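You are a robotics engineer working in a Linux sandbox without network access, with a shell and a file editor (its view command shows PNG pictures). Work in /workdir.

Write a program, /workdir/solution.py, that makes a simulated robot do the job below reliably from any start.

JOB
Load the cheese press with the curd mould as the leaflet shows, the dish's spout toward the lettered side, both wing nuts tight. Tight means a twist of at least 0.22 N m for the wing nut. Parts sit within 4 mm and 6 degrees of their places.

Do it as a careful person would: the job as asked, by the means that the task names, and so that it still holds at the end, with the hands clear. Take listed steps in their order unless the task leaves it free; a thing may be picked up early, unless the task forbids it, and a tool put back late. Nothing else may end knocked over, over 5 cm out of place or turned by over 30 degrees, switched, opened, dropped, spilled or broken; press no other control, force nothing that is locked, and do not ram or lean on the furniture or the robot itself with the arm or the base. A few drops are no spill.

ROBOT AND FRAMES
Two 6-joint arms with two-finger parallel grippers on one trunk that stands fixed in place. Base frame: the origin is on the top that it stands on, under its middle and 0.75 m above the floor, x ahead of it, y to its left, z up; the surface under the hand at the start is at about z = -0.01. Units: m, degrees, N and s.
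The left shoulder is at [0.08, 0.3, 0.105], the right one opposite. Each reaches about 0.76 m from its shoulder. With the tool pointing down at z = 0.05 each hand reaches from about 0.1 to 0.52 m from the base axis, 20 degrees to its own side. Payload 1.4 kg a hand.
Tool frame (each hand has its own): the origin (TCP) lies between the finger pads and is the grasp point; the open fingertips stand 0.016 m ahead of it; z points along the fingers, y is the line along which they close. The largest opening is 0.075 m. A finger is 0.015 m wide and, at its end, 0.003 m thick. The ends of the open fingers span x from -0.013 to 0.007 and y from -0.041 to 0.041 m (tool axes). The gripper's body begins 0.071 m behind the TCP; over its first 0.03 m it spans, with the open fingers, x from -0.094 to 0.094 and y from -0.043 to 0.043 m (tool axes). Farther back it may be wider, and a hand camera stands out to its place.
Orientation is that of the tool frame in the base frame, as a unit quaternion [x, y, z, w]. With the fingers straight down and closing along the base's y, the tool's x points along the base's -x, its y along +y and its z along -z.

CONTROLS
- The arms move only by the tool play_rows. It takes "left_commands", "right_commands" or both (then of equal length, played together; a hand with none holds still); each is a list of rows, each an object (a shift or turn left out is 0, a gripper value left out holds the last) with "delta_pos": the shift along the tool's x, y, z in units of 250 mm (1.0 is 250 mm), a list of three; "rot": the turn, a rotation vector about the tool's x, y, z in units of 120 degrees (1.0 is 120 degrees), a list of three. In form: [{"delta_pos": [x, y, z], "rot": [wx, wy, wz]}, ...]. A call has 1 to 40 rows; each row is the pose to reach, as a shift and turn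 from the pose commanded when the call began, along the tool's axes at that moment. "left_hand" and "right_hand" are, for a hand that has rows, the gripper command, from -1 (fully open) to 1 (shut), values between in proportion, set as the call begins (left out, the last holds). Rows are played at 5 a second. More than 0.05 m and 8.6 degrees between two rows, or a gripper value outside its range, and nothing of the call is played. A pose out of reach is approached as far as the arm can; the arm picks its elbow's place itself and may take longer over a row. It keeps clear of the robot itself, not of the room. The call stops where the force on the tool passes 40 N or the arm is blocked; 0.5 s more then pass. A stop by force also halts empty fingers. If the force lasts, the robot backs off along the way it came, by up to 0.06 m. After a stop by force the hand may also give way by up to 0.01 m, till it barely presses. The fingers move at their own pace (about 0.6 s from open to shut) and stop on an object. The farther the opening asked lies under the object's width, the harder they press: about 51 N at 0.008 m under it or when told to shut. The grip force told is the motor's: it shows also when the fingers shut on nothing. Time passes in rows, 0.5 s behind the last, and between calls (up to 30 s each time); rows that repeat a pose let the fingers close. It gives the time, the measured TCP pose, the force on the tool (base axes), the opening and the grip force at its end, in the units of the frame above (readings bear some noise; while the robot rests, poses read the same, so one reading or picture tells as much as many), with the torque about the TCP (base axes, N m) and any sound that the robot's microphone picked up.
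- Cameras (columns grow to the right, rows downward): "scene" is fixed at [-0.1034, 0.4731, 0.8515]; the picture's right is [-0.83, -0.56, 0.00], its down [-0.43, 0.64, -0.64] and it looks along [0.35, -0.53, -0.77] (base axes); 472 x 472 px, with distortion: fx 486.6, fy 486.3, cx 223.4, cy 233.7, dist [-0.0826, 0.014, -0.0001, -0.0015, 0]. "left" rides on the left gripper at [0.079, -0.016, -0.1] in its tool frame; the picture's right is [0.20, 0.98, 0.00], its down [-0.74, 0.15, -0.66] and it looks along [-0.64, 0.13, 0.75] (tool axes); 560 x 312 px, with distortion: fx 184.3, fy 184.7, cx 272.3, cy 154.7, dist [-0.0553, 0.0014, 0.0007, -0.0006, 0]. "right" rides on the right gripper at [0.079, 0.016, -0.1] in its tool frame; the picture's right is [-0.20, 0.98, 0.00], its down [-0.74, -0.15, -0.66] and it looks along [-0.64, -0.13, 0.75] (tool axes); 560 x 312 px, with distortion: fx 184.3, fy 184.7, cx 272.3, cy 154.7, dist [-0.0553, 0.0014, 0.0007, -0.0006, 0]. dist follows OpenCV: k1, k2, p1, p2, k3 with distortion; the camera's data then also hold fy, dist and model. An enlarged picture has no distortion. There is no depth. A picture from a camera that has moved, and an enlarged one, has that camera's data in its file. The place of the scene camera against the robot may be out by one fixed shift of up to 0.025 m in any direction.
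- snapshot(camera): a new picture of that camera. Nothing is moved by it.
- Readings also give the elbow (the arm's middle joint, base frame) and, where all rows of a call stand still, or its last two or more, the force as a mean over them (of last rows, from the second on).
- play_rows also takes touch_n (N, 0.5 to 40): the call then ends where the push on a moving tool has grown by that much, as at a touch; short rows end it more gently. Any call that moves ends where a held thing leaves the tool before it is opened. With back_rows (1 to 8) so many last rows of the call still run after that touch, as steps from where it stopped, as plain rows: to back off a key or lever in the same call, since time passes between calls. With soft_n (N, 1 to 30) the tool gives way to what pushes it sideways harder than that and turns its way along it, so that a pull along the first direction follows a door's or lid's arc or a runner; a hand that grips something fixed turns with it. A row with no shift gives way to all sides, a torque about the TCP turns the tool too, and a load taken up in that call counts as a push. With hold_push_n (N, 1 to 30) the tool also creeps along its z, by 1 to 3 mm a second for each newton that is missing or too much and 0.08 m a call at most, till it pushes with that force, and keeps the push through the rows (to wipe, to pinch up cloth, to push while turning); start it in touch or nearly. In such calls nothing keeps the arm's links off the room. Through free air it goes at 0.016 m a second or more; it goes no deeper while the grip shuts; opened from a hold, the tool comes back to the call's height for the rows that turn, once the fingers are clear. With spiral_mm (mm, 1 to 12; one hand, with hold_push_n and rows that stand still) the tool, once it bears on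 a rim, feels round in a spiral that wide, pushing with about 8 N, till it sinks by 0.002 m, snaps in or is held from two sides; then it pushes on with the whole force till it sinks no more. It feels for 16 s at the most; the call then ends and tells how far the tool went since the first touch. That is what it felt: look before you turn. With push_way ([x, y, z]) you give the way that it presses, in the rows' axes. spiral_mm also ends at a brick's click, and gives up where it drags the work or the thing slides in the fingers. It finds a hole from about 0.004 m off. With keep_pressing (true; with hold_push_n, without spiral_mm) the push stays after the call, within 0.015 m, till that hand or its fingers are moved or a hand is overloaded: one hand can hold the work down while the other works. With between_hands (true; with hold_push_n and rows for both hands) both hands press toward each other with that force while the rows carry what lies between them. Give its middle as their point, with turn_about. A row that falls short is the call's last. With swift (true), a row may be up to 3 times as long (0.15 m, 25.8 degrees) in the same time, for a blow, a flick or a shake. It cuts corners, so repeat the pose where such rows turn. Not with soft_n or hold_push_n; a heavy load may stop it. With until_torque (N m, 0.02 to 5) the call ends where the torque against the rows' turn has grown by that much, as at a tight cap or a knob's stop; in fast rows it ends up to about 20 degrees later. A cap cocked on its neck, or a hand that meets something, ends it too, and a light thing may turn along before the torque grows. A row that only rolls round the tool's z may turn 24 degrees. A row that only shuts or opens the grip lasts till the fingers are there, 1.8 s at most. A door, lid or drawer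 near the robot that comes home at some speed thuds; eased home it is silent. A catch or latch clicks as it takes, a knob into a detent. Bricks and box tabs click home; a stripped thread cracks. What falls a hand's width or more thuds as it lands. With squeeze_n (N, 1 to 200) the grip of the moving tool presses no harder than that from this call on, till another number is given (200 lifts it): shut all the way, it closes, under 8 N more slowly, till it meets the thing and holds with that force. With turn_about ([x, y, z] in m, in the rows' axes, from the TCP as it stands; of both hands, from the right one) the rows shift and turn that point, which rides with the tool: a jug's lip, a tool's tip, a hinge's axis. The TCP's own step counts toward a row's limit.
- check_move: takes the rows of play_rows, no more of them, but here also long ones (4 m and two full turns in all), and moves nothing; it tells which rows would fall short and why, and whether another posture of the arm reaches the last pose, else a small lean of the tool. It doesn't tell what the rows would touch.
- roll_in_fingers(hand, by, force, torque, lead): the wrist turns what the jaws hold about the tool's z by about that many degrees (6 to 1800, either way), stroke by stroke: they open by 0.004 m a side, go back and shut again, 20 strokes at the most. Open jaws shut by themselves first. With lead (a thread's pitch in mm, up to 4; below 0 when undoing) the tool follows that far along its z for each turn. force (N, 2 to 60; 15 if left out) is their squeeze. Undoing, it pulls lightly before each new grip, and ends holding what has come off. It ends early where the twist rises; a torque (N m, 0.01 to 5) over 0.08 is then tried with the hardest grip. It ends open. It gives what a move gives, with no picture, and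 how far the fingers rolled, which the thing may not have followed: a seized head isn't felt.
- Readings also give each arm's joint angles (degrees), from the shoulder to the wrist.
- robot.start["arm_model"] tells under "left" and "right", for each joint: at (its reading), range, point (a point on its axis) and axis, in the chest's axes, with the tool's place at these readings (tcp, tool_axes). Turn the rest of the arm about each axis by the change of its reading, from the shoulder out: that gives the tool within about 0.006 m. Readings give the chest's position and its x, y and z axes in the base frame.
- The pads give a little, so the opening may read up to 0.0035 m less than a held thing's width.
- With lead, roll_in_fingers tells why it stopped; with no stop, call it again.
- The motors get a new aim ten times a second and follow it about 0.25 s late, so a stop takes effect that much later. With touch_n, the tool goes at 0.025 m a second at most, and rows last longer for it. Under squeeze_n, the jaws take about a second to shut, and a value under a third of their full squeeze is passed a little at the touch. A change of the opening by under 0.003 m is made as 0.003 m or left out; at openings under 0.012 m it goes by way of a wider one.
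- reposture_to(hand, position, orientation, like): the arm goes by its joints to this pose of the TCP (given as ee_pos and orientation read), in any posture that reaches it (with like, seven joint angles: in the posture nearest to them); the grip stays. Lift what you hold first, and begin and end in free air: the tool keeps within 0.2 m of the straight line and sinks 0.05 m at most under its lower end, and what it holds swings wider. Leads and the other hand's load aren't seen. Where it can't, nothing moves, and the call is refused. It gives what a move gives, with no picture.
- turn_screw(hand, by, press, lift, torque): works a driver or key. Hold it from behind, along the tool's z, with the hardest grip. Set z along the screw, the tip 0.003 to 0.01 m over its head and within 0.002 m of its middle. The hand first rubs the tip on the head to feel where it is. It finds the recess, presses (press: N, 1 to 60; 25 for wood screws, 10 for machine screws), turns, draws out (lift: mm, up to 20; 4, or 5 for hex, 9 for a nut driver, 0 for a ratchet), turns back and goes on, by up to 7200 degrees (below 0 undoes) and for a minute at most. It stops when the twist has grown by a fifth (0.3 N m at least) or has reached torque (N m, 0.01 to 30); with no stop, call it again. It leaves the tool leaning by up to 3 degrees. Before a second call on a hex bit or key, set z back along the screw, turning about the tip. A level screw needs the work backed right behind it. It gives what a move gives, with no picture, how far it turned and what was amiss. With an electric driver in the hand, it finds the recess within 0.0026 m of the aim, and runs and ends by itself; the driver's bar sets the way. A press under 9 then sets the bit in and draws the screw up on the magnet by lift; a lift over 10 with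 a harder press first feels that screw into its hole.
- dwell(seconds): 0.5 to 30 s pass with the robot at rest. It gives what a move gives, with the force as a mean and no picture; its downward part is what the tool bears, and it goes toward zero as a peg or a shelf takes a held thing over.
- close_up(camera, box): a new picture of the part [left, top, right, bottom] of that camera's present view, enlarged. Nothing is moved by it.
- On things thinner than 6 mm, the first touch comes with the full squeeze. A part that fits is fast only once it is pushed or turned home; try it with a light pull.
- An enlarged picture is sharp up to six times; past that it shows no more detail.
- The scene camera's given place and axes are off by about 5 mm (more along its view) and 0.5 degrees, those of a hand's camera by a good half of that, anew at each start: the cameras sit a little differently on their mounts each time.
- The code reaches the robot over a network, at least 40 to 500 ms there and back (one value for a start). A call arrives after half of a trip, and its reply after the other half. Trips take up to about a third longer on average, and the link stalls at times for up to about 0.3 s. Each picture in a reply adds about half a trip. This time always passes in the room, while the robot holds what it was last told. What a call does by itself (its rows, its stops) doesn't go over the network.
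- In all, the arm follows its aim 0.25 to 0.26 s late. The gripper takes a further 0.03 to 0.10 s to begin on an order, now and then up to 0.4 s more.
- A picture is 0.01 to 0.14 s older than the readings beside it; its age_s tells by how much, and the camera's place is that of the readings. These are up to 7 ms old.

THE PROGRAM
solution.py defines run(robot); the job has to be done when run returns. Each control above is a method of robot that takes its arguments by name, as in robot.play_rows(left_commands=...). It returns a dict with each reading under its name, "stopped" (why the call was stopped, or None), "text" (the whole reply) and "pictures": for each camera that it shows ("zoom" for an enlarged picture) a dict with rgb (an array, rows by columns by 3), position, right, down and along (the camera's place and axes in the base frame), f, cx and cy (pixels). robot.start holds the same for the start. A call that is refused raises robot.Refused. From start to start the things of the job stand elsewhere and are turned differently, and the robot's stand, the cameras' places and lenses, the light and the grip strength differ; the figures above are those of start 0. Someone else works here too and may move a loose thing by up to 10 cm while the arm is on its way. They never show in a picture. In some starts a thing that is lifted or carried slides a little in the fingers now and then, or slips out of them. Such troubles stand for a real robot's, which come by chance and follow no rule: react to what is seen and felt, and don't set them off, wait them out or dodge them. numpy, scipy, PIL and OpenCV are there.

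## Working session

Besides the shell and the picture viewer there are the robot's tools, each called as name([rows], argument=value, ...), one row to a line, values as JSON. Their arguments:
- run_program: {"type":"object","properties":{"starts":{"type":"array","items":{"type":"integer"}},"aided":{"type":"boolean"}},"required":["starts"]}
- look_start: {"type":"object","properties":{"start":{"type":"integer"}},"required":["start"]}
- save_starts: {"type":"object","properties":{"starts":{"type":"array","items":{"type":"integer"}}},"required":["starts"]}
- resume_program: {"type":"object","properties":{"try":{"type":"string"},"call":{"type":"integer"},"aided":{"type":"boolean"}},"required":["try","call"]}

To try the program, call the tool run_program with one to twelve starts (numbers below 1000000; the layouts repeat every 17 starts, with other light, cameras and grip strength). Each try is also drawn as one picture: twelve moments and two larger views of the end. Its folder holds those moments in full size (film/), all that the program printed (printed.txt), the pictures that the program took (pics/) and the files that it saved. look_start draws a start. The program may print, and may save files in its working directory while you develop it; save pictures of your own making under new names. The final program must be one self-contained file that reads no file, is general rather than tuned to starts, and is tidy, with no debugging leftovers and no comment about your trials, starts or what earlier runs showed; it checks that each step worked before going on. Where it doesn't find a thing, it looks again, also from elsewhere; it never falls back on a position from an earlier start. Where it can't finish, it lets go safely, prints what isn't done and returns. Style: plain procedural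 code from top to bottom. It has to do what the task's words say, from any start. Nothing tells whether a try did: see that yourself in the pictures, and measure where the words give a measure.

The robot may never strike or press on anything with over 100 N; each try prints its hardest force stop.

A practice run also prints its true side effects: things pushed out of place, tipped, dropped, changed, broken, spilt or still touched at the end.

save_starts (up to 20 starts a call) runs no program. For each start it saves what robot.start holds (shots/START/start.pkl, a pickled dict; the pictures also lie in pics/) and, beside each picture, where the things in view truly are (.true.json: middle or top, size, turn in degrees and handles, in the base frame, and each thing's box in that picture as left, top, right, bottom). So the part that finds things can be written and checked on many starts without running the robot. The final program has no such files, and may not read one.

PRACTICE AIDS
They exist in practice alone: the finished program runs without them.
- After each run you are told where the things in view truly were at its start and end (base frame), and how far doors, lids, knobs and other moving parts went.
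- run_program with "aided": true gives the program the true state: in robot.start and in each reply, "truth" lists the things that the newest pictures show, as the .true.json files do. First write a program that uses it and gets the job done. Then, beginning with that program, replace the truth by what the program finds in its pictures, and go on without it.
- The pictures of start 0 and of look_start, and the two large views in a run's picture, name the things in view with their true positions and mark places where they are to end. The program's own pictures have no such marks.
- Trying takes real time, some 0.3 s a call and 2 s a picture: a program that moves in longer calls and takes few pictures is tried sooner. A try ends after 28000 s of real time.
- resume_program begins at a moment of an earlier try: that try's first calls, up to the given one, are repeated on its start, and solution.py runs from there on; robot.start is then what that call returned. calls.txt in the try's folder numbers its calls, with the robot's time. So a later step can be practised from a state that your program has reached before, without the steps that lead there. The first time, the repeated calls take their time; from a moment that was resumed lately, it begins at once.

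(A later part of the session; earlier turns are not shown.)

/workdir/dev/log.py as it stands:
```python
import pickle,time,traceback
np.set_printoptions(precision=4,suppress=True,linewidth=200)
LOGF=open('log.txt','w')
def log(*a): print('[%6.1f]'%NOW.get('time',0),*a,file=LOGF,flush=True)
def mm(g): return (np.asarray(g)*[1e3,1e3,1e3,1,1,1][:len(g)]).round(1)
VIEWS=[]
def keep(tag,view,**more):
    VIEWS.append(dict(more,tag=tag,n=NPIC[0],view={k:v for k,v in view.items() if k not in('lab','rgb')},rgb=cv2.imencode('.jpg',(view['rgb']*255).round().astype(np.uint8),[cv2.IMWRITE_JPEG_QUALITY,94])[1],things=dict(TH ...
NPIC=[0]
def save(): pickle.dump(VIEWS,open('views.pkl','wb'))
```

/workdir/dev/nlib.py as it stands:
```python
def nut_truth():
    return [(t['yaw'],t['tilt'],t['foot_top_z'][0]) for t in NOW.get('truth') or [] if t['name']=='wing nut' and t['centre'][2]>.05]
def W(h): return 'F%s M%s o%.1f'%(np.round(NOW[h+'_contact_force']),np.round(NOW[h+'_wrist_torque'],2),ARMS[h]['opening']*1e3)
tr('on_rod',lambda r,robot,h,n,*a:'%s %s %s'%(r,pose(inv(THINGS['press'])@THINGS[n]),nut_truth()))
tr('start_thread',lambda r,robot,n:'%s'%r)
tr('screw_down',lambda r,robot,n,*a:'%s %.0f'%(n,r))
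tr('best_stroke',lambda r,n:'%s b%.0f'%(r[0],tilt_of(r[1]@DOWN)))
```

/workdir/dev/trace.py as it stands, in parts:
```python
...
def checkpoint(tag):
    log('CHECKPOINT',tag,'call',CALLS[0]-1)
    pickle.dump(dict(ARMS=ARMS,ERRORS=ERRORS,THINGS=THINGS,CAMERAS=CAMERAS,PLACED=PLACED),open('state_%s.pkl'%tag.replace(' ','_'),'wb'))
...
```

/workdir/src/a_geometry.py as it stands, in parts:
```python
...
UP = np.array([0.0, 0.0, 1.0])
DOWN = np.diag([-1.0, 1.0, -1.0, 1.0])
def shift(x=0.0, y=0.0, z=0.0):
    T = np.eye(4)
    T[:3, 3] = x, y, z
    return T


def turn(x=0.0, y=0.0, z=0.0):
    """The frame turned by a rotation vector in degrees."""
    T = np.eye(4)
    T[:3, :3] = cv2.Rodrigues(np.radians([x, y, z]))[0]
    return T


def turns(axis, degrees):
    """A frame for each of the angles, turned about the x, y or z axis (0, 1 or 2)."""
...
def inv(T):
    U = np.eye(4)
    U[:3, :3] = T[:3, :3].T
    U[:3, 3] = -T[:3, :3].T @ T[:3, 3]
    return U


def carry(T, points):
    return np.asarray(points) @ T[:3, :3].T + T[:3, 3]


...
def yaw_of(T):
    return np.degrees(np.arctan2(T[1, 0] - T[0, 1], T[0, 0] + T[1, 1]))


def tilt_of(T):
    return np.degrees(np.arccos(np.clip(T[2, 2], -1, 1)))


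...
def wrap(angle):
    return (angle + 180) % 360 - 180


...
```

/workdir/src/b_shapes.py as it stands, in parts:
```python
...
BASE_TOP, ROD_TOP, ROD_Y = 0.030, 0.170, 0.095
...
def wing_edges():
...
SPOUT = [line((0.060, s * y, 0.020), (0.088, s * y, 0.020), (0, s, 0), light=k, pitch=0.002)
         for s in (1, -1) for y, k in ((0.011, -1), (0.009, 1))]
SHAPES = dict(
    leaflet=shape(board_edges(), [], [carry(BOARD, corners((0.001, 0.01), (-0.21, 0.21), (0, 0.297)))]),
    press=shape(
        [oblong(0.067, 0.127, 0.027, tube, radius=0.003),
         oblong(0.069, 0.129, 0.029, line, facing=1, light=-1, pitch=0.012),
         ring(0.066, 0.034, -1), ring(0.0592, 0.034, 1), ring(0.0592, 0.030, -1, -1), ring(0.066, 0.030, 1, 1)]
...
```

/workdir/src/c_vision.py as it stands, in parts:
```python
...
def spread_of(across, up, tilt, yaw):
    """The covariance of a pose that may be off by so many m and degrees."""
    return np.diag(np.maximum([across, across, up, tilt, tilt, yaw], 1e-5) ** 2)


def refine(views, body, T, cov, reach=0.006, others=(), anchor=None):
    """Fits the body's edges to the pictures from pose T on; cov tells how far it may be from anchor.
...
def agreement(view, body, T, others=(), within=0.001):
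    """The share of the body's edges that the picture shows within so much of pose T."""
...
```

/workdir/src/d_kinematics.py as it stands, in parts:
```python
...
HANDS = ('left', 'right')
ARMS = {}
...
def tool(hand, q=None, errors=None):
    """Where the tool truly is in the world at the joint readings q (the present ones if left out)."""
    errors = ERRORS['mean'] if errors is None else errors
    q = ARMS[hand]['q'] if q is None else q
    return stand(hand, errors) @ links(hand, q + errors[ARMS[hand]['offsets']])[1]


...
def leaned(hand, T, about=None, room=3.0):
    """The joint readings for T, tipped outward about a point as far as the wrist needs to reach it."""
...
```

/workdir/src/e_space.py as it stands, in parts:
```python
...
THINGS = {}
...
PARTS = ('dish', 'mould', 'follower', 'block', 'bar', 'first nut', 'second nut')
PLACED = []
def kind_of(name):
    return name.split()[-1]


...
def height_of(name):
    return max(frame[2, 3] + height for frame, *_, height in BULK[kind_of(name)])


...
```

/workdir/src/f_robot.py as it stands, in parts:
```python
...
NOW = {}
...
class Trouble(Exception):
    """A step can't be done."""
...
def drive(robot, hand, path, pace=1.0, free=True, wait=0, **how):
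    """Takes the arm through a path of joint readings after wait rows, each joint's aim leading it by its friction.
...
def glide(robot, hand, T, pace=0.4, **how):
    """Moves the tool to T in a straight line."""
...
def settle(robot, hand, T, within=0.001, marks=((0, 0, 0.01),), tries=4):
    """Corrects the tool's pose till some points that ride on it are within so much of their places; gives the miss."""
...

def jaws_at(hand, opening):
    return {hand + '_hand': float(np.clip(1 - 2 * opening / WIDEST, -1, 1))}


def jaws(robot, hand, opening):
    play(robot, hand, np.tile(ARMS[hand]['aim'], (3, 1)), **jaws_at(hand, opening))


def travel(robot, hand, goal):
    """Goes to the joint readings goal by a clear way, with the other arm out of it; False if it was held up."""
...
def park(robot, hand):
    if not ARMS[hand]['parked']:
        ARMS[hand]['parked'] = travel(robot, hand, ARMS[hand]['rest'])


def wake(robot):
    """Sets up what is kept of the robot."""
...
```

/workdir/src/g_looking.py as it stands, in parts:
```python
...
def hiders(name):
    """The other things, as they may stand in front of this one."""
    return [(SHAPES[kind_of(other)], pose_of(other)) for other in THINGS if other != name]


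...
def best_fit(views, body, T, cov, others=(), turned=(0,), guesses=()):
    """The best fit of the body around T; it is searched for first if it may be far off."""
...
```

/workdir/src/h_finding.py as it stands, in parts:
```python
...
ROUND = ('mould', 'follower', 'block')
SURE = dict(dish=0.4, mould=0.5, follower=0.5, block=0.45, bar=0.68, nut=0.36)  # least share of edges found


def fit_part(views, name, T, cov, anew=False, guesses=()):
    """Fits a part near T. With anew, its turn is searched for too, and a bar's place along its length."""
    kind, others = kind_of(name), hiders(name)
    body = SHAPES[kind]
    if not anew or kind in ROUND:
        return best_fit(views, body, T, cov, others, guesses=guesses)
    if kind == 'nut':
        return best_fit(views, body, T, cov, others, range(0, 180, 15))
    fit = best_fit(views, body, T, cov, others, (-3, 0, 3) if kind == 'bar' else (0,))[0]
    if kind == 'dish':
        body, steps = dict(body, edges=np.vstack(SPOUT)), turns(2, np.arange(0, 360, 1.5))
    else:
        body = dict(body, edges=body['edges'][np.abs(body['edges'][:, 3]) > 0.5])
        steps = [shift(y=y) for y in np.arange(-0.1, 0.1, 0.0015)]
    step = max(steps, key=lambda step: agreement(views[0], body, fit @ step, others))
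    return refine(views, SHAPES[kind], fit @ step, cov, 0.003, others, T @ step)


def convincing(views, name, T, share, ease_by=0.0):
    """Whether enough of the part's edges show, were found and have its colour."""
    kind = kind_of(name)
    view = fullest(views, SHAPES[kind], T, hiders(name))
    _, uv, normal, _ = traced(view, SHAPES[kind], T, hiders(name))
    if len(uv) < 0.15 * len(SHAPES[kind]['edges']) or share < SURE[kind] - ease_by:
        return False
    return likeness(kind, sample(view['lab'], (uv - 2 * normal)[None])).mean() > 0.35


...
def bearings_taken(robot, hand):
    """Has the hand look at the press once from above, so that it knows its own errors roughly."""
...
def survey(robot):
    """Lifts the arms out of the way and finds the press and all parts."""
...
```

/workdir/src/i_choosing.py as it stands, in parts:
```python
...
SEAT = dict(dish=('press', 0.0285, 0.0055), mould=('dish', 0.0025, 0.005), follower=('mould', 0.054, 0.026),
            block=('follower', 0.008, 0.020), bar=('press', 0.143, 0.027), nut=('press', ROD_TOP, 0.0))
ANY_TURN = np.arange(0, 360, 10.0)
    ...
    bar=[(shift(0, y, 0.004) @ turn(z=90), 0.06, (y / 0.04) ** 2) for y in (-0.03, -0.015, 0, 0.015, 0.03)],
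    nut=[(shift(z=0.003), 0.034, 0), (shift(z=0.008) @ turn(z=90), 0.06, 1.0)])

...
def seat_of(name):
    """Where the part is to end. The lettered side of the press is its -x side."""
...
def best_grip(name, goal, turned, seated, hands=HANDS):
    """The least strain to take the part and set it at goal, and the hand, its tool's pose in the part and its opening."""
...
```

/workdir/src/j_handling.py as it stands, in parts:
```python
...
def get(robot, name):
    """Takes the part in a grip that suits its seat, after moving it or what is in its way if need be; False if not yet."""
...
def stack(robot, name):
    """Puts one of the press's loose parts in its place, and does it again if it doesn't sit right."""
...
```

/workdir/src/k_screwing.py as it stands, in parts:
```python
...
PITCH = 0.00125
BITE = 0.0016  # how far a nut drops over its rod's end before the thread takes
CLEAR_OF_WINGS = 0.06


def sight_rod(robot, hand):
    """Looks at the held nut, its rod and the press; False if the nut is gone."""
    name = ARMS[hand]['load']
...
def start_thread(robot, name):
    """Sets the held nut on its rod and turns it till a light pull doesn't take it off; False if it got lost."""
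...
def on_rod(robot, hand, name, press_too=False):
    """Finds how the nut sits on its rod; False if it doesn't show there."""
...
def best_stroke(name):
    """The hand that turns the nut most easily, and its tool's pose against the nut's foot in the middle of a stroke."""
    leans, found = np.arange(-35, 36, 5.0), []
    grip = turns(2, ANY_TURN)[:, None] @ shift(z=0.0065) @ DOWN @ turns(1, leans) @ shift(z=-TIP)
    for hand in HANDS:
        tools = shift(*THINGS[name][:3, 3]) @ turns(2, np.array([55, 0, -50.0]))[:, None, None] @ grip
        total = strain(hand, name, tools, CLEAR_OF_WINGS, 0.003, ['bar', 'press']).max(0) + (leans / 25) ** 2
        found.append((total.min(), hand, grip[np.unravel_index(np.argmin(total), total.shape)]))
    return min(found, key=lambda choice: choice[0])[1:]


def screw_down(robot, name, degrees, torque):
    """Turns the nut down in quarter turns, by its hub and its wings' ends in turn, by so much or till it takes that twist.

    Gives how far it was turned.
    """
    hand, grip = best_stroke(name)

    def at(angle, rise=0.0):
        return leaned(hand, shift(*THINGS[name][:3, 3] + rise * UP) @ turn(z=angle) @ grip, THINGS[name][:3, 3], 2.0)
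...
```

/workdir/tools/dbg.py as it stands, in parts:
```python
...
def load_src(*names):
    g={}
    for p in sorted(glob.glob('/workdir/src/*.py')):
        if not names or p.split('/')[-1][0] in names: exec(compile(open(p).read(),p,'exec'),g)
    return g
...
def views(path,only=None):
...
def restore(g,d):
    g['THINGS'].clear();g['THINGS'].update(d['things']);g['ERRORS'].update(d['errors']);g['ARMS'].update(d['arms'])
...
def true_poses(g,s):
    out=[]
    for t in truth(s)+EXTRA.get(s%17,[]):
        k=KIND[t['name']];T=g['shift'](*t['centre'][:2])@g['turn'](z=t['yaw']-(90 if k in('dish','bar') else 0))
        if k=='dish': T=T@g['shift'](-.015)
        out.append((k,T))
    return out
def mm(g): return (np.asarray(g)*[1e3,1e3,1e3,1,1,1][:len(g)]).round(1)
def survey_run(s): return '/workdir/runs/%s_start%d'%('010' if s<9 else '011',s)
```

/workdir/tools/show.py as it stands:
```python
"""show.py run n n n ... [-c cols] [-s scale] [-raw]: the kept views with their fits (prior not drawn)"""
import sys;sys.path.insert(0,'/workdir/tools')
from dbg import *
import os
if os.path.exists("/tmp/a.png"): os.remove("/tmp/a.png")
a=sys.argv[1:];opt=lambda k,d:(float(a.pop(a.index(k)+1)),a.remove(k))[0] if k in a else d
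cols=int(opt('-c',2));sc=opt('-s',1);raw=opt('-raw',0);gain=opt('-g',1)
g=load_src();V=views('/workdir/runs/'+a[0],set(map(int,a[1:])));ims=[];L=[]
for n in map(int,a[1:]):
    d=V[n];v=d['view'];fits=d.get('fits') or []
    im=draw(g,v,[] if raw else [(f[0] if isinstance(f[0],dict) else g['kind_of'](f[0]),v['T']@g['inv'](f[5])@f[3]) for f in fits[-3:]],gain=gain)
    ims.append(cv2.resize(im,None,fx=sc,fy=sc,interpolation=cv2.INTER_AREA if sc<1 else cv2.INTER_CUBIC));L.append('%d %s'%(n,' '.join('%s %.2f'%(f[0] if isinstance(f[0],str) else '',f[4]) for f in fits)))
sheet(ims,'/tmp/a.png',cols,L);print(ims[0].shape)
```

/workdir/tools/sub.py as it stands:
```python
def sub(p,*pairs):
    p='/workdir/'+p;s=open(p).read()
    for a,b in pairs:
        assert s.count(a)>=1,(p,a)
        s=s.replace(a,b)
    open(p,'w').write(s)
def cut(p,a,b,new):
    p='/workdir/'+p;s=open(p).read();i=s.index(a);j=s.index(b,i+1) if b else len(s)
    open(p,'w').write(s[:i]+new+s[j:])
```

View /tmp/a.png

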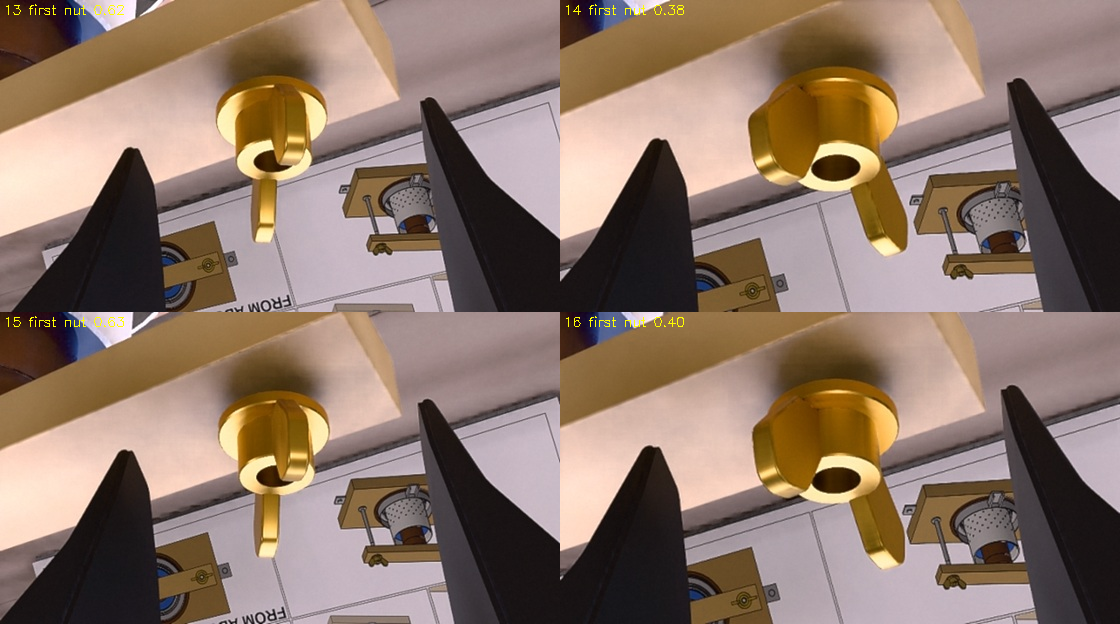

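```bash
cd /workdir && cat > /tmp/t.py <<'EOF'
import sys;sys.path.insert(0,'/workdir/tools')
from dbg import *
g=load_src();globals().update({k:v for k,v in g.items() if k not in('mm',)})
for run,ns in(('020_start3',[1,2,10,11,30,31]),('021_start3',[10,31,33,35,37,61,63]),('022_start3',[2,13,15,61,64,66,75])):
  V=views('/workdir/runs/'+run,set(ns))
  for n in ns:
    d=V[n];v=d['view'];f=[f for f in d['fits'] if 'nut' in f[0]]
    if not f: continue
    f=f[-1];H=d['arms']['right']['mount']@inv(f[5])@f[3]
    print(run,n,'tip in nut',mm(carry(inv(H),(0,0,.016))),'wing level in tool',mm(carry(H,(0,0,.015))),'lean %.0f'%tilt_of(H@DOWN))
EOF
python3 /tmp/t.py; grep -B8 -A3 "0.0226" runs/022_start3/log.txt | cut -c1-130;  grep -E "jaws right 0.0[1-9]" runs/022_start3/log.txt | head -12 | cut -c1-60
```

```text
020_start3 1 tip in nut [-2.5  0.7  4.2] wing level in tool [-5.1 -0.5  6.1] lean 14
020_start3 2 tip in nut [-0.2 -2.8  3.6] wing level in tool [-5.6 -0.1  5.6] lean 15
020_start3 10 tip in nut [-0.6 -2.   3.3] wing level in tool [-5.  -0.6  5.2] lean 15
020_start3 11 tip in nut [ 2.3 -0.1  3.3] wing level in tool [-5.1 -0.3  5.2] lean 14
020_start3 30 tip in nut [-0.3 -4.   3.7] wing level in tool [-6.7 -0.2  6.1] lean 15
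020_start3 31 tip in nut [2.8 0.5 5.1] wing level in tool [-5.2  0.4  7.1] lean 14
021_start3 10 tip in nut [1.2 0.2 5.1] wing level in tool [-3.9  0.1  6.8] lean 16
021_start3 31 tip in nut [0.2 0.2 6.3] wing level in tool [-2.5 -0.3  7.7] lean 15
021_start3 33 tip in nut [-1.5  0.7  5.4] wing level in tool [-3.9 -0.7  7.1] lean 15
021_start3 35 tip in nut [ 0.1 -1.   6.9] wing level in tool [-3.1  0.1  8.5] lean 15
021_start3 37 tip in nut [ 0.9 -0.3  6.3] wing level in tool [-3.1 -0.3  7.8] lean 15
021_start3 61 tip in nut [ 0.6 -1.1  8.1] wing level in tool [-1.8  1.3  9.3] lean 15
021_start3 63 tip in nut [ 0.1 -1.6  6.1] wing level in tool [-3.8  0.1  7.8] lean 15
022_start3 2 tip in nut [3.3 0.1 4.5] wing level in tool [-6.   0.1  6.8] lean 15
022_start3 13 tip in nut [-0.3 -1.3  7.1] wing level in tool [-1.9 -1.1  8.4] lean 20
022_start3 15 tip in nut [-2.1 -0.4  5.8] wing level in tool [-5.1 -0.4  8. ] lean 20
022_start3 61 tip in nut [-1.3  0.4  6.6] wing level in tool [-3.4  0.2  8.2] lean 14
022_start3 64 tip in nut [ 0.5 -1.1  5.7] wing level in tool [-3.2 -0.8  7.2] lean 14
022_start3 66 tip in nut [-1.3  0.7  5.5] wing level in tool [-3.8 -0.2  7.1] lean 14
022_start3 75 tip in nut [1.1 0.3 6. ] wing level in tool [-4.1 -0.2  7.9] lean 20
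[ 641.6]  observe second nut True [  94.2 -414.4   -0.1] y49.8 t0.1
[ 645.3]   glide right True miss [ 2.2  1.3  4.3 -0.5 -0.8 -0. ] F[-5.  8. -2.]
[ 655.8]  settle right off 2.8 [ 1.3  1.3 -3.5  0.4  0.1  0.4]
[ 655.8]   fit_part #19 second nut share 0.60 step [-0.   0.4  1.5 -0.  -0.   0.1]
[ 655.8]  observe second nut True [  94.1 -414.3    0.1] y49.8 t0.0
[ 667.2]  settle right off 1.8 [-1.   0.6 -2.2  0.3  0.4 -0.1]
[ 669.6]  glide right True miss [ 0.6  0.1  0.4 -0.  -0.   0. ] F[ 6. -6.  1.]
[ 669.6]  settle right off 0.7 [ 0.6  0.1  0.4 -0.  -0.   0. ]
[ 671.5]  jaws right 0.000 -> 0.0226 50N call 75
[ 674.2]  glide right True miss [ 1.6 -0.4 11.4 -1.3 -0.8  0.2] F[-6.  6. -3.]
[ 674.2]   fit_part #20 second nut share 0.66 step [ 0.3  0.   0.8 -0.7 -0.5  0.1]
[ 674.2]  check_hold True part [  97.5 -416.2   52.4] y50.1 t2.4
[ 452.2]  jaws right 0.034 -> 0.0336 0N call 2
[ 553.1]  jaws right 0.034 -> 0.0336 0N call 35
[ 557.8]  jaws right 0.060 -> 0.0596 0N call 37
[ 573.3]  jaws right 0.060 -> 0.0600 0N call 44
[ 586.1]  jaws right 0.060 -> 0.0604 0N call 48
[ 597.9]  jaws right 0.060 -> 0.0600 0N call 52
[ 610.7]  jaws right 0.060 -> 0.0604 0N call 56
[ 621.9]  jaws right 0.060 -> 0.0602 0N call 61
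[ 626.9]  jaws right 0.034 -> 0.0342 0N call 64
[ 744.8]  jaws right 0.034 -> 0.0336 0N call 99
[ 750.0]  jaws right 0.060 -> 0.0596 0N call 101
[ 766.4]  jaws right 0.060 -> 0.0604 0N call 108
```

```bash
cd /workdir
python3 - <<'EOF'
import sys;sys.path.insert(0,'/workdir/tools')
from sub import *
sub('src/f_robot.py',("-1, 1))}\n","-1, 1)), 'squeeze_n': 200}\n"),
("def jaws_at(hand, opening):\n","def jaws_at(hand, opening):\n    \"\"\"The order for the jaws; with a squeeze given they shut gently.\"\"\"\n"))
cut('src/h_finding.py','def fit_part','def convincing','''def fit_part(views, name, T, cov, anew=False, guesses=()):
    """Fits a part near T. A nut's turn is always searched for; with anew a dish's too, and a bar's place along its length."""
    kind, others = kind_of(name), hiders(name)
    body = SHAPES[kind]
    turned = dict(nut=range(0, 180, 15), bar=(-3, 0, 3)).get(kind, (0,)) if anew else (0,)
    fit = best_fit(views, body, T, cov, others, turned, guesses)
    if kind == 'nut':
        telling, steps = np.vstack(wing_edges()), turns(2, np.arange(-90, 90, 4.0))
    elif kind == 'dish' and anew:
        telling, steps = np.vstack(SPOUT), turns(2, np.arange(0, 360, 1.5))
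    elif kind == 'bar' and anew:
        telling, steps = body['edges'][np.abs(body['edges'][:, 3]) > 0.5], [shift(y=y) for y in np.arange(-0.1, 0.1, 0.0015)]
    else:
        return fit
    step = max(steps, key=lambda step: agreement(views[0], dict(body, edges=telling), fit[0] @ step, others))
    return max(fit, refine(views, body, fit[0] @ step, cov, 0.003, others, T @ step), key=lambda fit: fit[1])


''')
EOF
cat > /tmp/t.py <<'EOF'
import sys,time;sys.path.insert(0,'/workdir/tools')
from dbg import *
g=load_src();globals().update({k:v for k,v in g.items() if k not in('mm',)})
for run,ns in(('022_start3',[13,14,16,62,65,67,69,70,76]),('021_start3',[17])):
  V=views('/workdir/runs/'+run,set(ns))
  for n in ns:
    d=V[n];restore(g,d);v=d['view'];f=[f for f in d['fits'] if 'nut' in f[0]][0];v=dict(v,T=f[5],cover=[(b,f[5]@inv(v['T'])@U) for b,U in v['cover']])
    t=time.time();T,sh,_=fit_part([v],f[0],f[1],f[2]);print(n,'%.2f %.2f'%(f[4],sh),yaw_of(T).round(1),[t['yaw'] for t in d['truth'] if 'nut' in t['name']],'%.2fs'%(time.time()-t))
for s in range(17):
  V=views(survey_run(s));out=[]
  for d in V:
    for f in d.get('fits') or []:
      pass
  print(s,[(d['tag'],[k for k in d if k not in('tag','n','view','things','errors','arms','truth')]) for d in V][:12]);break
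EOF
python3 /tmp/t.py
```

```text
13 0.62 0.61 142.7 [50.0, 143.0] 0.20s
14 0.38 0.63 8.4 [50.0, 8.0] 0.22s
16 0.40 0.62 -172.9 [50.0, -174.0] 0.22s
62 0.32 0.59 -86.6 [-86.0, -138.0] 0.22s
65 0.33 0.60 96.8 [98.0, -138.0] 0.21s
67 0.33 0.58 -91.7 [-90.0, -138.0] 0.21s
69 0.33 0.62 98.7 [101.0, -138.0] 0.22s
70 0.27 0.46 10.1 [12.0, -138.0] 0.11s
76 0.38 0.59 9.1 [12.0, 8.0] 0.22s
17 0.35 0.36 -142.1 [130.0, -148.0] 0.11s
0 [('start', []), ('parked', []), ('press', ['T', 'score']), ('press', ['T', 'score']), ('dish', ['T', 'score']), ('dish', ['T', 'score']), ('dish', ['T', 'score']), ('mould', ['T', 'score']), ('mould', ['T', 'score']), ('mould', ['T', 'score']), ('follower', ['T', 'score']), ('follower', ['T', 'score'])]
```

```bash
cd /workdir && cat > tools/ev_nut.py <<'EOF'
import sys,time;sys.path.insert(0,'/workdir/tools')
from dbg import *
g=load_src();globals().update({k:v for k,v in g.items() if k not in('mm',)})
for s in range(17):
  V=views(survey_run(s));out=[]
  tp=[T for k,T in true_poses(g,s) if k=='nut']
  for d in V:
    if 'nut' not in d['tag']: continue
    THINGS.clear();THINGS.update(d['things']);ARMS.update(d['arms']);v=d['view']
    T,sh,_=fit_part([v],'first nut',d['T'],spread_of(.005,.003,.3,90),True)
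    k=min(tp,key=lambda U:np.linalg.norm(U[:2,3]-T[:2,3]));e=np.linalg.norm(k[:2,3]-T[:2,3])
    c=convincing([v],'first nut',T,sh)
    out.append(('T %.2f%s y%.0f'%(sh,'' if c else '!',wrap(2*(yaw_of(T)-yaw_of(k)))/2)) if e<.035 else 'f %.2f%s'%(sh,'!' if c else ''))
  print(s,' | '.join(out))
EOF
python3 tools/ev_nut.py; python3 tools/show.py 021_start3 15 17
```

```text
0 T 0.70 y-0 | T 0.63 y-1 | f 0.18 | f 0.15
1 T 0.67 y-1 | T 0.57 y1 | f 0.21 | f 0.22
2 T 0.61 y0 | T 0.62 y-0 | f 0.15 | f 0.15
3 T 0.64 y0 | T 0.59 y-0 | f 0.19 | f 0.16
4 f 0.20 | f 0.19 | f 0.22 | f 0.14
5 T 0.66 y0 | T 0.59 y-1 | f 0.17 | f 0.18
6 T 0.58 y-0 | T 0.64 y-1 | f 0.17 | f 0.17
7 T 0.59 y0 | T 0.63 y-1 | f 0.14 | f 0.16
8 T 0.60 y0 | f 0.17 | f 0.17 | f 0.21
9 T 0.68 y1 | T 0.60 y-0 | f 0.18 | f 0.12
10 T 0.60 y1 | T 0.58 y-0 | f 0.21 | f 0.21
11 T 0.62 y-0 | f 0.15 | f 0.14 | f 0.16
12 T 0.65 y-1 | f 0.00 | f 0.11 | f 0.16
13 T 0.60 y-0 | T 0.53 y-0 | f 0.15 | f 0.15
14 T 0.61 y0 | T 0.57 y0 | f 0.19 | f 0.18
15 T 0.61 y0 | T 0.60 y1 | f 0.07 | f 0.18
16 f 0.18 | f 0.14 | f 0.15 | f 0.09
(312, 560, 3)
```

View /tmp/a.png

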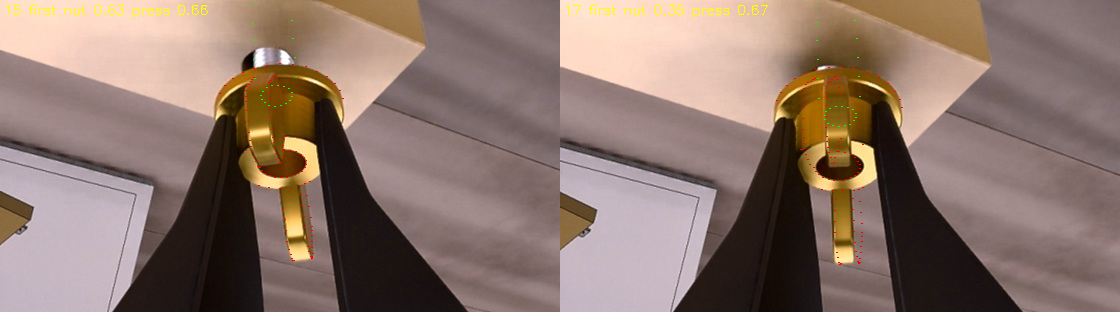

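```bash
cd /workdir && python3 - <<'EOF'
import sys;sys.path.insert(0,'/workdir/tools')
from sub import *
sub('src/h_finding.py',("nut=0.36","nut=0.45"),
("    fit = best_fit(views, body, T, cov, others, turned, guesses)\n","    fit = best_fit(views, body, T, cov, others, turned, [*guesses] + [T @ turn(z=a) for a in (12, -12) if kind == 'nut'])\n"))
sub('src/i_choosing.py',("nut=[(shift(z=0.003), 0.034, 0), (shift(z=0.008) @ turn(z=90), 0.06, 1.0)])",
"nut=[(shift(z=0.0042) @ turn(z=a), 0.036 + abs(a) / 2000, (a / 30) ** 2) for a in (-25, 0, 25)]\n    + [(shift(z=0.007) @ turn(z=90), 0.06, 3.0)])"))
sub('src/k_screwing.py',("CLEAR_OF_WINGS = 0.06\n","""CLEAR_OF_WINGS = 0.06
STROKE = 52  # degrees to either side of a stroke's middle
ASKEW = 38  # degrees by which the wings may stand off the jaws' faces while these grip the hub
TIGHT = 0.55  # N m as read: twice the twist asked for, and the wrist's friction
"""),("np.array([55, 0, -50.0])","np.array([STROKE, 0, -STROKE])"))
cut('src/k_screwing.py','def screw_down',None,'''def twist(hand):
    return NOW[hand + '_wrist_torque'][2]


def screw_down(robot, name, most, snug=False):
    """Turns the nut by its hub, stroke by stroke, till it is tight or has gone so many degrees.

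    Gives whether it is tight and how far it went. A snug nut is turned in short steps from the outset.
    """
    bearings_taken(robot, best_stroke(name)[0])
    hand, grip = best_stroke(name)

    def at(angle, rise=0.0):
        return leaned(hand, shift(*THINGS[name][:3, 3] + rise * UP) @ turn(z=angle) @ grip, THINGS[name][:3, 3], 2.0)

    def swung():
        return yaw_of(tool(hand) @ inv(grip))

    def swing(to, rise=0.0):
        return [at(angle, rise) for angle in np.linspace(swung(), to, int(abs(to - swung()) / 7.2) + 2)[1:]]

    jaws(robot, hand, CLEAR_OF_WINGS)
    travel(robot, hand, at(0, 0.035))
    turned, tight, rise = 0.0, False, 0.03
    seen = on_rod(robot, hand, name, True)
    while seen and not tight and turned < most - 10:
        wings = yaw_of(THINGS[name])
        first = STROKE if (wings - STROKE + ASKEW) % 180 < 2 * ASKEW + 3 else STROKE - (STROKE - wings - ASKEW) % 180
        drive(robot, hand, swing(first, rise), 1.45, wait=3, **jaws_at(hand, CLEAR_OF_WINGS))
        if rise:
            glide(robot, hand, tool(hand, at(first)), 0.25)
        seen, rise = on_rod(robot, hand, name), 0.0
        slip = wrap(2 * (yaw_of(THINGS[name]) - wings)) / 2
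        turned -= slip
        if not seen or abs(wrap(2 * (yaw_of(THINGS[name]) - swung()))) / 2 > ASKEW + 6:
            continue
        settle(robot, hand, tool(hand, at(first)), 0.0025, tries=2)
        before, last = swung(), max(-STROKE, first - most + turned)
        if snug:
            jaws(robot, hand, 0)
        else:
            snug = not drive(robot, hand, swing(last, -0.001), 1.45, free=False, wait=5, until_torque=0.35, **jaws_at(hand, 0))
        for angle in np.arange(swung() - 4, last - 2, -4.0) if snug else ():
            drive(robot, hand, [at(angle, -0.001)], free=False)
            tight = twist(hand) > TIGHT
            log('## step %.1f %.1f'%(before-angle,before-swung()),W(hand))
            if tight:
                break
        snug = twist(hand) > 0.25
        log('## stroke %.0f'%turned,W(hand))
        turned += before - swung()
        THINGS[name] = THINGS[name] @ shift(z=PITCH * (swung() - before) / 360) @ turn(z=swung() - before)
    jaws(robot, hand, CLEAR_OF_WINGS)
    glide(robot, hand, shift(z=0.04) @ tool(hand))
    if not seen:
        raise Trouble(f'the {name} is not on its rod')
    return tight, turned


def fit_nut(robot, name):
    """Puts the nut on its rod and runs it down to where the level bar's top is."""
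    for _ in range(8):
        if get(robot, name) and start_thread(robot, name):
            PLACED.append(name)
            return screw_down(robot, name, 360 * (ROD_TOP - BITE - SEAT['bar'][1] - height_of('bar')) / PITCH - 50)
    raise Trouble(f'the {name} cannot be brought to its rod')


def pair_nuts():
    """Gives each nut the rod that it is more easily brought to."""
    one, other = PARTS[5:]
    totals = []
    for _ in range(2):
        totals.append(sum(min(best_grip(name, seat_of(name), ANY_TURN, True)[0], 9) for name in (one, other)))
        THINGS[one], THINGS[other] = THINGS[other], THINGS[one]
    if totals[1] < totals[0]:
        THINGS[one], THINGS[other] = THINGS[other], THINGS[one]


def tighten(robot):
    """Tightens the nuts by turns till neither goes any farther."""
    for count, name in enumerate(PARTS[:4:-1] * 3):
        tight, turned = screw_down(robot, name, 900, snug=count > 0)
        if not tight:
            raise Trouble(f'the {name} does not get tight')
        if count > 1 and turned < 25:
            return
''')
EOF
cat > src/z_run.py <<'EOF'


# ---------------------------------------------------------------- the job

def run(robot):
    wake(robot)
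    survey(robot)
EOF
sed -i "s/^tr('screw_down'.*/tr('screw_down',lambda r,robot,n,*a,**k:'%s %s %.0f'%(n,*r))/" dev/nlib.py
cat > dev/e8.py <<'EOF'
def run(robot):
    try:
        wake(robot);survey(robot)
        for name in PARTS[:5]:
            stack(robot,name)
            checkpoint(name)
        pair_nuts()
        for name in PARTS[5:]:
            fit_nut(robot,name)
            checkpoint(name)
        tighten(robot)
        log('ALL DONE')
        for hand in HANDS: park(robot,hand)
    except Exception: log(traceback.format_exc())
    save()
EOF
tools/build.sh dev/log.py dev/trace.py dev/nlib.py dev/e8.py
```

```text
(no output)
```

run_program(starts=[0,2,4,5,7,8,9,10,11,12,14,16], aided=true)

```text
start 0: the program ran to its end; ended at 1431 s after 552 calls; force stops 0; side effects: none; picture: runs/023_start0/film.png
truly, at the start (base frame, m): whey dish middle [0.312, 0.274, 0.0], turned -94.0 degrees; curd mould middle [0.341, 0.089, 0.03], turned -20.0 degrees; follower plate middle [0.294, -0.221, 0.004], turned -179.0 degrees; pressure block middle [0.182, -0.227, 0.015], turned 88.0 degrees; press bar middle [0.294, -0.397, -0.001], turned -66.0 degrees; wing nut middle [0.372, -0.166, 0.002], turned 91.0 degrees; wing nut middle [0.414, -0.288, 0.002], turned 56.0 degrees; cheese press leaflet middle [0.563, -0.078, 0.123], turned -85.0 degrees
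truly, at the end (base frame, m): whey dish middle [0.207, 0.01, 0.028], turned -89.0 degrees; curd mould middle [0.221, 0.01, 0.061], turned -43.0 degrees; follower plate middle [0.221, 0.01, 0.089], turned -29.0 degrees; pressure block middle [0.22, 0.011, 0.108], turned -71.0 degrees; press bar middle [0.221, 0.009, 0.142], turned 90.0 degrees; wing nut middle [0.222, -0.085, 0.163], turned -135.0 degrees; wing nut middle [0.22, 0.105, 0.163], turned 126.0 degrees

start 2: the program ran to its end; ended at 611 s after 281 calls; force stops 0; side effects: curd bar is still touched; picture: runs/023_start2/film.png
truly, at the start (base frame, m): whey dish middle [0.216, 0.334, 0.005], turned 38.0 degrees; curd mould middle [0.416, 0.234, 0.035], turned 81.0 degrees; follower plate middle [0.491, -0.1, 0.009], turned 47.0 degrees; pressure block middle [0.347, -0.135, 0.02], turned -6.0 degrees; press bar middle [0.178, -0.189, 0.004], turned -65.0 degrees; wing nut middle [0.212, 0.042, 0.007], turned -51.0 degrees; wing nut middle [0.286, -0.21, 0.007], turned -45.0 degrees; cheese press leaflet middle [0.605, 0.216, 0.128], turned -78.0 degrees
truly, at the end (base frame, m): whey dish middle [0.296, 0.091, 0.033], turned -84.0 degrees; curd mould middle [0.311, 0.093, 0.066], turned 35.0 degrees; follower plate middle [0.312, 0.094, 0.094], turned 84.0 degrees; pressure block middle [0.312, 0.094, 0.113], turned -11.0 degrees; press bar middle [0.309, 0.089, 0.196], turned -83.0 degrees; wing nut middle [0.212, 0.042, 0.007], turned -51.0 degrees; wing nut middle [0.286, -0.21, 0.007], turned -45.0 degrees; cheese press leaflet middle [0.605, 0.216, 0.128], turned -78.0 degrees

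start 4: the program ran to its end; ended at 1777 s after 701 calls; force stops 0; side effects: none; picture: runs/023_start4/film.png
truly, at the start (base frame, m): whey dish middle [0.278, 0.055, 0.007], turned -131.0 degrees; curd mould middle [0.167, -0.159, 0.037], turned -108.0 degrees; follower plate middle [0.471, -0.394, 0.011], turned 101.0 degrees; pressure block middle [0.163, -0.571, 0.022], turned 123.0 degrees; press bar middle [0.224, -0.468, 0.006], turned -5.0 degrees; wing nut middle [0.429, -0.191, 0.009], turned 112.0 degrees; wing nut middle [0.434, -0.576, 0.009], turned 146.0 degrees
truly, at the end (base frame, m): whey dish middle [0.312, -0.254, 0.035], turned -84.0 degrees; curd mould middle [0.326, -0.253, 0.068], turned -132.0 degrees; follower plate middle [0.326, -0.253, 0.096], turned 85.0 degrees; pressure block middle [0.326, -0.252, 0.115], turned -151.0 degrees; press bar middle [0.329, -0.252, 0.149], turned -84.0 degrees; wing nut middle [0.317, -0.157, 0.176], turned -28.0 degrees; wing nut middle [0.434, -0.576, 0.009], turned 146.0 degrees; cheese press leaflet middle [0.655, -0.099, 0.13], turned -89.0 degrees

start 5: the program ran to its end; ended at 1360 s after 550 calls; force stops 0; side effects: none; picture: runs/023_start5/film.png
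truly, at the start (base frame, m): whey dish middle [0.176, 0.524, 0.005], turned 10.0 degrees; curd mould middle [0.41, 0.303, 0.035], turned 160.0 degrees; follower plate middle [0.041, 0.109, 0.009], turned 34.0 degrees; pressure block middle [0.203, 0.071, 0.02], turned -91.0 degrees; press bar middle [0.337, -0.072, 0.004], turned 55.0 degrees; wing nut middle [0.145, 0.236, 0.006], turned -63.0 degrees; wing nut middle [0.348, 0.134, 0.006], turned 21.0 degrees; cheese press leaflet middle [0.611, 0.364, 0.127], turned -90.0 degrees
truly, at the end (base frame, m): whey dish middle [0.264, 0.31, 0.033], turned -96.0 degrees; curd mould middle [0.28, 0.308, 0.066], turned -129.0 degrees; follower plate middle [0.279, 0.308, 0.094], turned 37.0 degrees; pressure block middle [0.278, 0.308, 0.113], turned -27.0 degrees; press bar middle [0.279, 0.308, 0.147], turned -97.0 degrees; wing nut middle [0.145, 0.236, 0.006], turned -63.0 degrees; wing nut middle [0.29, 0.403, 0.174], turned -44.0 degrees; cheese press leaflet middle [0.611, 0.364, 0.127], turned -90.0 degrees

start 7: the program ran to its end; ended at 4044 s after 1480 calls; force stops 0; side effects: none; picture: runs/023_start7/film.png
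truly, at the start (base frame, m): whey dish middle [0.169, 0.162, 0.003], turned 117.0 degrees; curd mould middle [0.147, -0.024, 0.033], turned -171.0 degrees; follower plate middle [0.427, -0.233, 0.007], turned 83.0 degrees; pressure block middle [0.141, -0.406, 0.018], turned 8.0 degrees; press bar middle [0.517, -0.414, 0.002], turned 166.0 degrees; wing nut middle [0.106, -0.16, 0.005], turned -55.0 degrees; wing nut middle [0.174, -0.18, 0.005], turned -103.0 degrees; cheese press leaflet middle [0.629, -0.056, 0.126], turned -85.0 degrees
truly, at the end (base frame, m): whey dish middle [0.294, -0.095, 0.031], turned -87.0 degrees; curd mould middle [0.31, -0.095, 0.064], turned -151.0 degrees; follower plate middle [0.31, -0.094, 0.092], turned 85.0 degrees; pressure block middle [0.309, -0.092, 0.111], turned 149.0 degrees; press bar middle [0.307, -0.093, 0.145], turned -87.0 degrees; wing nut middle [0.106, -0.16, 0.005], turned -55.0 degrees; wing nut middle [0.304, 0.001, 0.166], turned -93.0 degrees; cheese press leaflet middle [0.629, -0.056, 0.126], turned -85.0 degrees

start 8: the program ran to its end; ended at 1529 s after 588 calls; force stops 0; side effects: none; picture: runs/023_start8/film.png
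truly, at the start (base frame, m): whey dish middle [0.238, 0.382, 0.007], turned 161.0 degrees; curd mould middle [0.437, 0.265, 0.037], turned -158.0 degrees; follower plate middle [0.23, -0.205, 0.011], turned -38.0 degrees; pressure block middle [0.217, -0.102, 0.022], turned -134.0 degrees; press bar middle [0.425, -0.319, 0.006], turned 77.0 degrees; wing nut middle [0.19, -0.002, 0.008], turned -180.0 degrees; wing nut middle [0.303, -0.308, 0.008], turned -160.0 degrees; cheese press leaflet middle [0.661, 0.024, 0.129], turned -96.0 degrees
truly, at the end (base frame, m): whey dish middle [0.287, 0.079, 0.035], turned -91.0 degrees; curd mould middle [0.303, 0.079, 0.068], turned 167.0 degrees; follower plate middle [0.302, 0.08, 0.096], turned -89.0 degrees; pressure block middle [0.301, 0.08, 0.115], turned -86.0 degrees; press bar middle [0.301, 0.079, 0.149], turned 88.0 degrees; wing nut middle [0.304, 0.174, 0.168], turned 164.0 degrees; wing nut middle [0.299, -0.016, 0.173], turned -21.0 degrees; cheese press leaflet middle [0.661, 0.024, 0.129], turned -96.0 degrees

start 9: the program ran to its end; ended at 3239 s after 1244 calls; force stops 0; side effects: none; picture: runs/023_start9/film.png
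truly, at the start (base frame, m): whey dish middle [0.268, 0.385, 0.007], turned -104.0 degrees; curd mould middle [0.404, 0.231, 0.037], turned -8.0 degrees; follower plate middle [0.158, 0.162, 0.011], turned -61.0 degrees; pressure block middle [0.452, -0.141, 0.022], turned -19.0 degrees; press bar middle [0.398, -0.293, 0.006], turned -138.0 degrees; wing nut middle [0.32, -0.112, 0.008], turned 109.0 degrees; wing nut middle [0.137, -0.003, 0.008], turned 156.0 degrees; cheese press leaflet middle [0.602, 0.217, 0.129], turned -76.0 degrees
truly, at the end (base frame, m): whey dish middle [0.28, 0.112, 0.035], turned -84.0 degrees; curd mould middle [0.295, 0.114, 0.068], turned -103.0 degrees; follower plate middle [0.295, 0.114, 0.096], turned 45.0 degrees; pressure block middle [0.295, 0.114, 0.115], turned 78.0 degrees; press bar middle [0.294, 0.113, 0.149], turned -84.0 degrees; wing nut middle [0.305, 0.019, 0.17], turned -30.0 degrees; wing nut middle [0.285, 0.208, 0.169], turned -163.0 degrees

start 10: the program ran to its end; ended at 904 s after 350 calls; force stops 0; side effects: none; picture: runs/023_start10/film.png
truly, at the start (base frame, m): whey dish middle [0.211, 0.182, 0.003], turned 31.0 degrees; curd mould middle [0.435, 0.044, 0.033], turned 29.0 degrees; follower plate middle [0.094, -0.158, 0.007], turned -70.0 degrees; pressure block middle [0.201, -0.037, 0.018], turned -2.0 degrees; press bar middle [0.329, -0.345, 0.002], turned -83.0 degrees; wing nut middle [0.158, -0.314, 0.005], turned 110.0 degrees; wing nut middle [0.479, -0.12, 0.005], turned 137.0 degrees; cheese press leaflet middle [0.661, -0.038, 0.126], turned -98.0 degrees
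truly, at the end (base frame, m): whey dish middle [0.284, -0.044, 0.031], turned -94.0 degrees; curd mould middle [0.298, -0.047, 0.064], turned 1.0 degrees; follower plate middle [0.298, -0.046, 0.092], turned -68.0 degrees; pressure block middle [0.299, -0.045, 0.111], turned -161.0 degrees; press bar middle [0.3, -0.043, 0.145], turned 86.0 degrees; wing nut middle [0.271, -0.055, 0.11], turned -70.0 degrees; wing nut middle [0.479, -0.12, 0.005], turned 137.0 degrees; cheese press leaflet middle [0.661, -0.038, 0.126], turned -98.0 degrees

start 11: the program ran to its end; ended at 882 s after 338 calls; force stops 0; side effects: none; picture: runs/023_start11/film.png
truly, at the start (base frame, m): whey dish middle [0.296, 0.28, 0.0], turned -126.0 degrees; curd mould middle [0.151, 0.051, 0.03], turned 113.0 degrees; follower plate middle [0.13, -0.117, 0.004], turned -88.0 degrees; pressure block middle [0.332, -0.166, 0.015], turned 48.0 degrees; press bar middle [0.465, -0.113, -0.001], turned 62.0 degrees; wing nut middle [0.208, -0.378, 0.002], turned -30.0 degrees; wing nut middle [0.265, -0.231, 0.002], turned 80.0 degrees; cheese press leaflet middle [0.662, 0.064, 0.123], turned -92.0 degrees
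truly, at the end (base frame, m): whey dish middle [0.289, 0.024, 0.028], turned -90.0 degrees; curd mould middle [0.304, 0.025, 0.061], turned 131.0 degrees; follower plate middle [0.303, 0.025, 0.089], turned -88.0 degrees; pressure block middle [0.303, 0.025, 0.108], turned 47.0 degrees; press bar middle [0.304, 0.023, 0.142], turned 90.0 degrees; wing nut middle [0.208, -0.378, 0.002], turned -30.0 degrees; wing nut middle [0.295, 0.122, 0.167], turned 48.0 degrees; cheese press leaflet middle [0.662, 0.064, 0.123], turned -92.0 degrees

start 12: the program ran to its end; ended at 5564 s after 2257 calls; force stops 0; side effects: none; picture: runs/023_start12/film.png
truly, at the start (base frame, m): whey dish middle [0.257, 0.326, 0.005], turned -132.0 degrees; curd mould middle [0.432, 0.342, 0.035], turned -54.0 degrees; follower plate middle [0.221, -0.193, 0.009], turned 62.0 degrees; pressure block middle [0.469, -0.024, 0.02], turned -56.0 degrees; press bar middle [0.263, -0.34, 0.004], turned 14.0 degrees; wing nut middle [0.383, -0.253, 0.006], turned 179.0 degrees; cheese press leaflet middle [0.641, 0.103, 0.127], turned -94.0 degrees
truly, at the end (base frame, m): whey dish middle [0.281, 0.055, 0.033], turned -91.0 degrees; curd mould middle [0.296, 0.055, 0.066], turned -113.0 degrees; follower plate middle [0.296, 0.055, 0.094], turned 152.0 degrees; pressure block middle [0.296, 0.054, 0.113], turned -46.0 degrees; press bar middle [0.295, 0.054, 0.147], turned 89.0 degrees; wing nut middle [0.296, 0.15, 0.167], turned -76.0 degrees; wing nut middle [0.294, -0.04, 0.168], turned 159.0 degrees

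start 14: the program ran to its end; ended at 1509 s after 592 calls; force stops 0; side effects: none; picture: runs/023_start14/film.png
truly, at the start (base frame, m): whey dish middle [0.407, 0.375, 0.005], turned 44.0 degrees; curd mould middle [0.403, 0.202, 0.035], turned 90.0 degrees; follower plate middle [0.416, -0.012, 0.009], turned 60.0 degrees; pressure block middle [0.032, -0.123, 0.02], turned 11.0 degrees; press bar middle [0.255, -0.346, 0.004], turned -4.0 degrees; wing nut middle [0.193, -0.18, 0.007], turned -123.0 degrees; wing nut middle [0.392, -0.185, 0.007], turned 37.0 degrees; cheese press leaflet middle [0.624, -0.076, 0.128], turned -87.0 degrees
truly, at the end (base frame, m): whey dish middle [0.299, 0.027, 0.033], turned -155.0 degrees; curd mould middle [0.305, 0.015, 0.066], turned 52.0 degrees; follower plate middle [0.305, 0.014, 0.094], turned -72.0 degrees; pressure block middle [0.306, 0.013, 0.113], turned 31.0 degrees; press bar middle [0.305, 0.012, 0.147], turned 87.0 degrees; wing nut middle [0.308, 0.108, 0.167], turned 42.0 degrees; wing nut middle [0.302, -0.082, 0.168], turned 23.0 degrees; cheese press leaflet middle [0.624, -0.076, 0.128], turned -87.0 degrees

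start 16: the program ran to its end; ended at 1324 s after 482 calls; force stops 0; side effects: curd nut is still touched; picture: runs/023_start16/film.png
truly, at the start (base frame, m): whey dish middle [0.235, 0.25, 0.007], turned 158.0 degrees; curd mould middle [0.464, 0.056, 0.037], turned 36.0 degrees; follower plate middle [0.442, -0.161, 0.011], turned 12.0 degrees; pressure block middle [0.135, 0.031, 0.022], turned 27.0 degrees; press bar middle [0.249, -0.243, 0.006], turned 167.0 degrees; wing nut middle [0.211, -0.008, 0.009], turned -73.0 degrees; cheese press leaflet middle [0.662, 0.053, 0.13], turned -87.0 degrees
truly, at the end (base frame, m): whey dish middle [0.288, 0.033, 0.035], turned -88.0 degrees; curd mould middle [0.304, 0.034, 0.068], turned 36.0 degrees; follower plate middle [0.303, 0.033, 0.096], turned 24.0 degrees; pressure block middle [0.304, 0.033, 0.115], turned 29.0 degrees; press bar middle [0.303, 0.033, 0.149], turned -89.0 degrees; wing nut middle [0.261, -0.151, 0.009], turned 7.0 degrees; wing nut middle [0.275, 0.123, 0.197], turned 175.0 degrees; cheese press leaflet middle [0.662, 0.053, 0.13], turned -87.0 degrees
```

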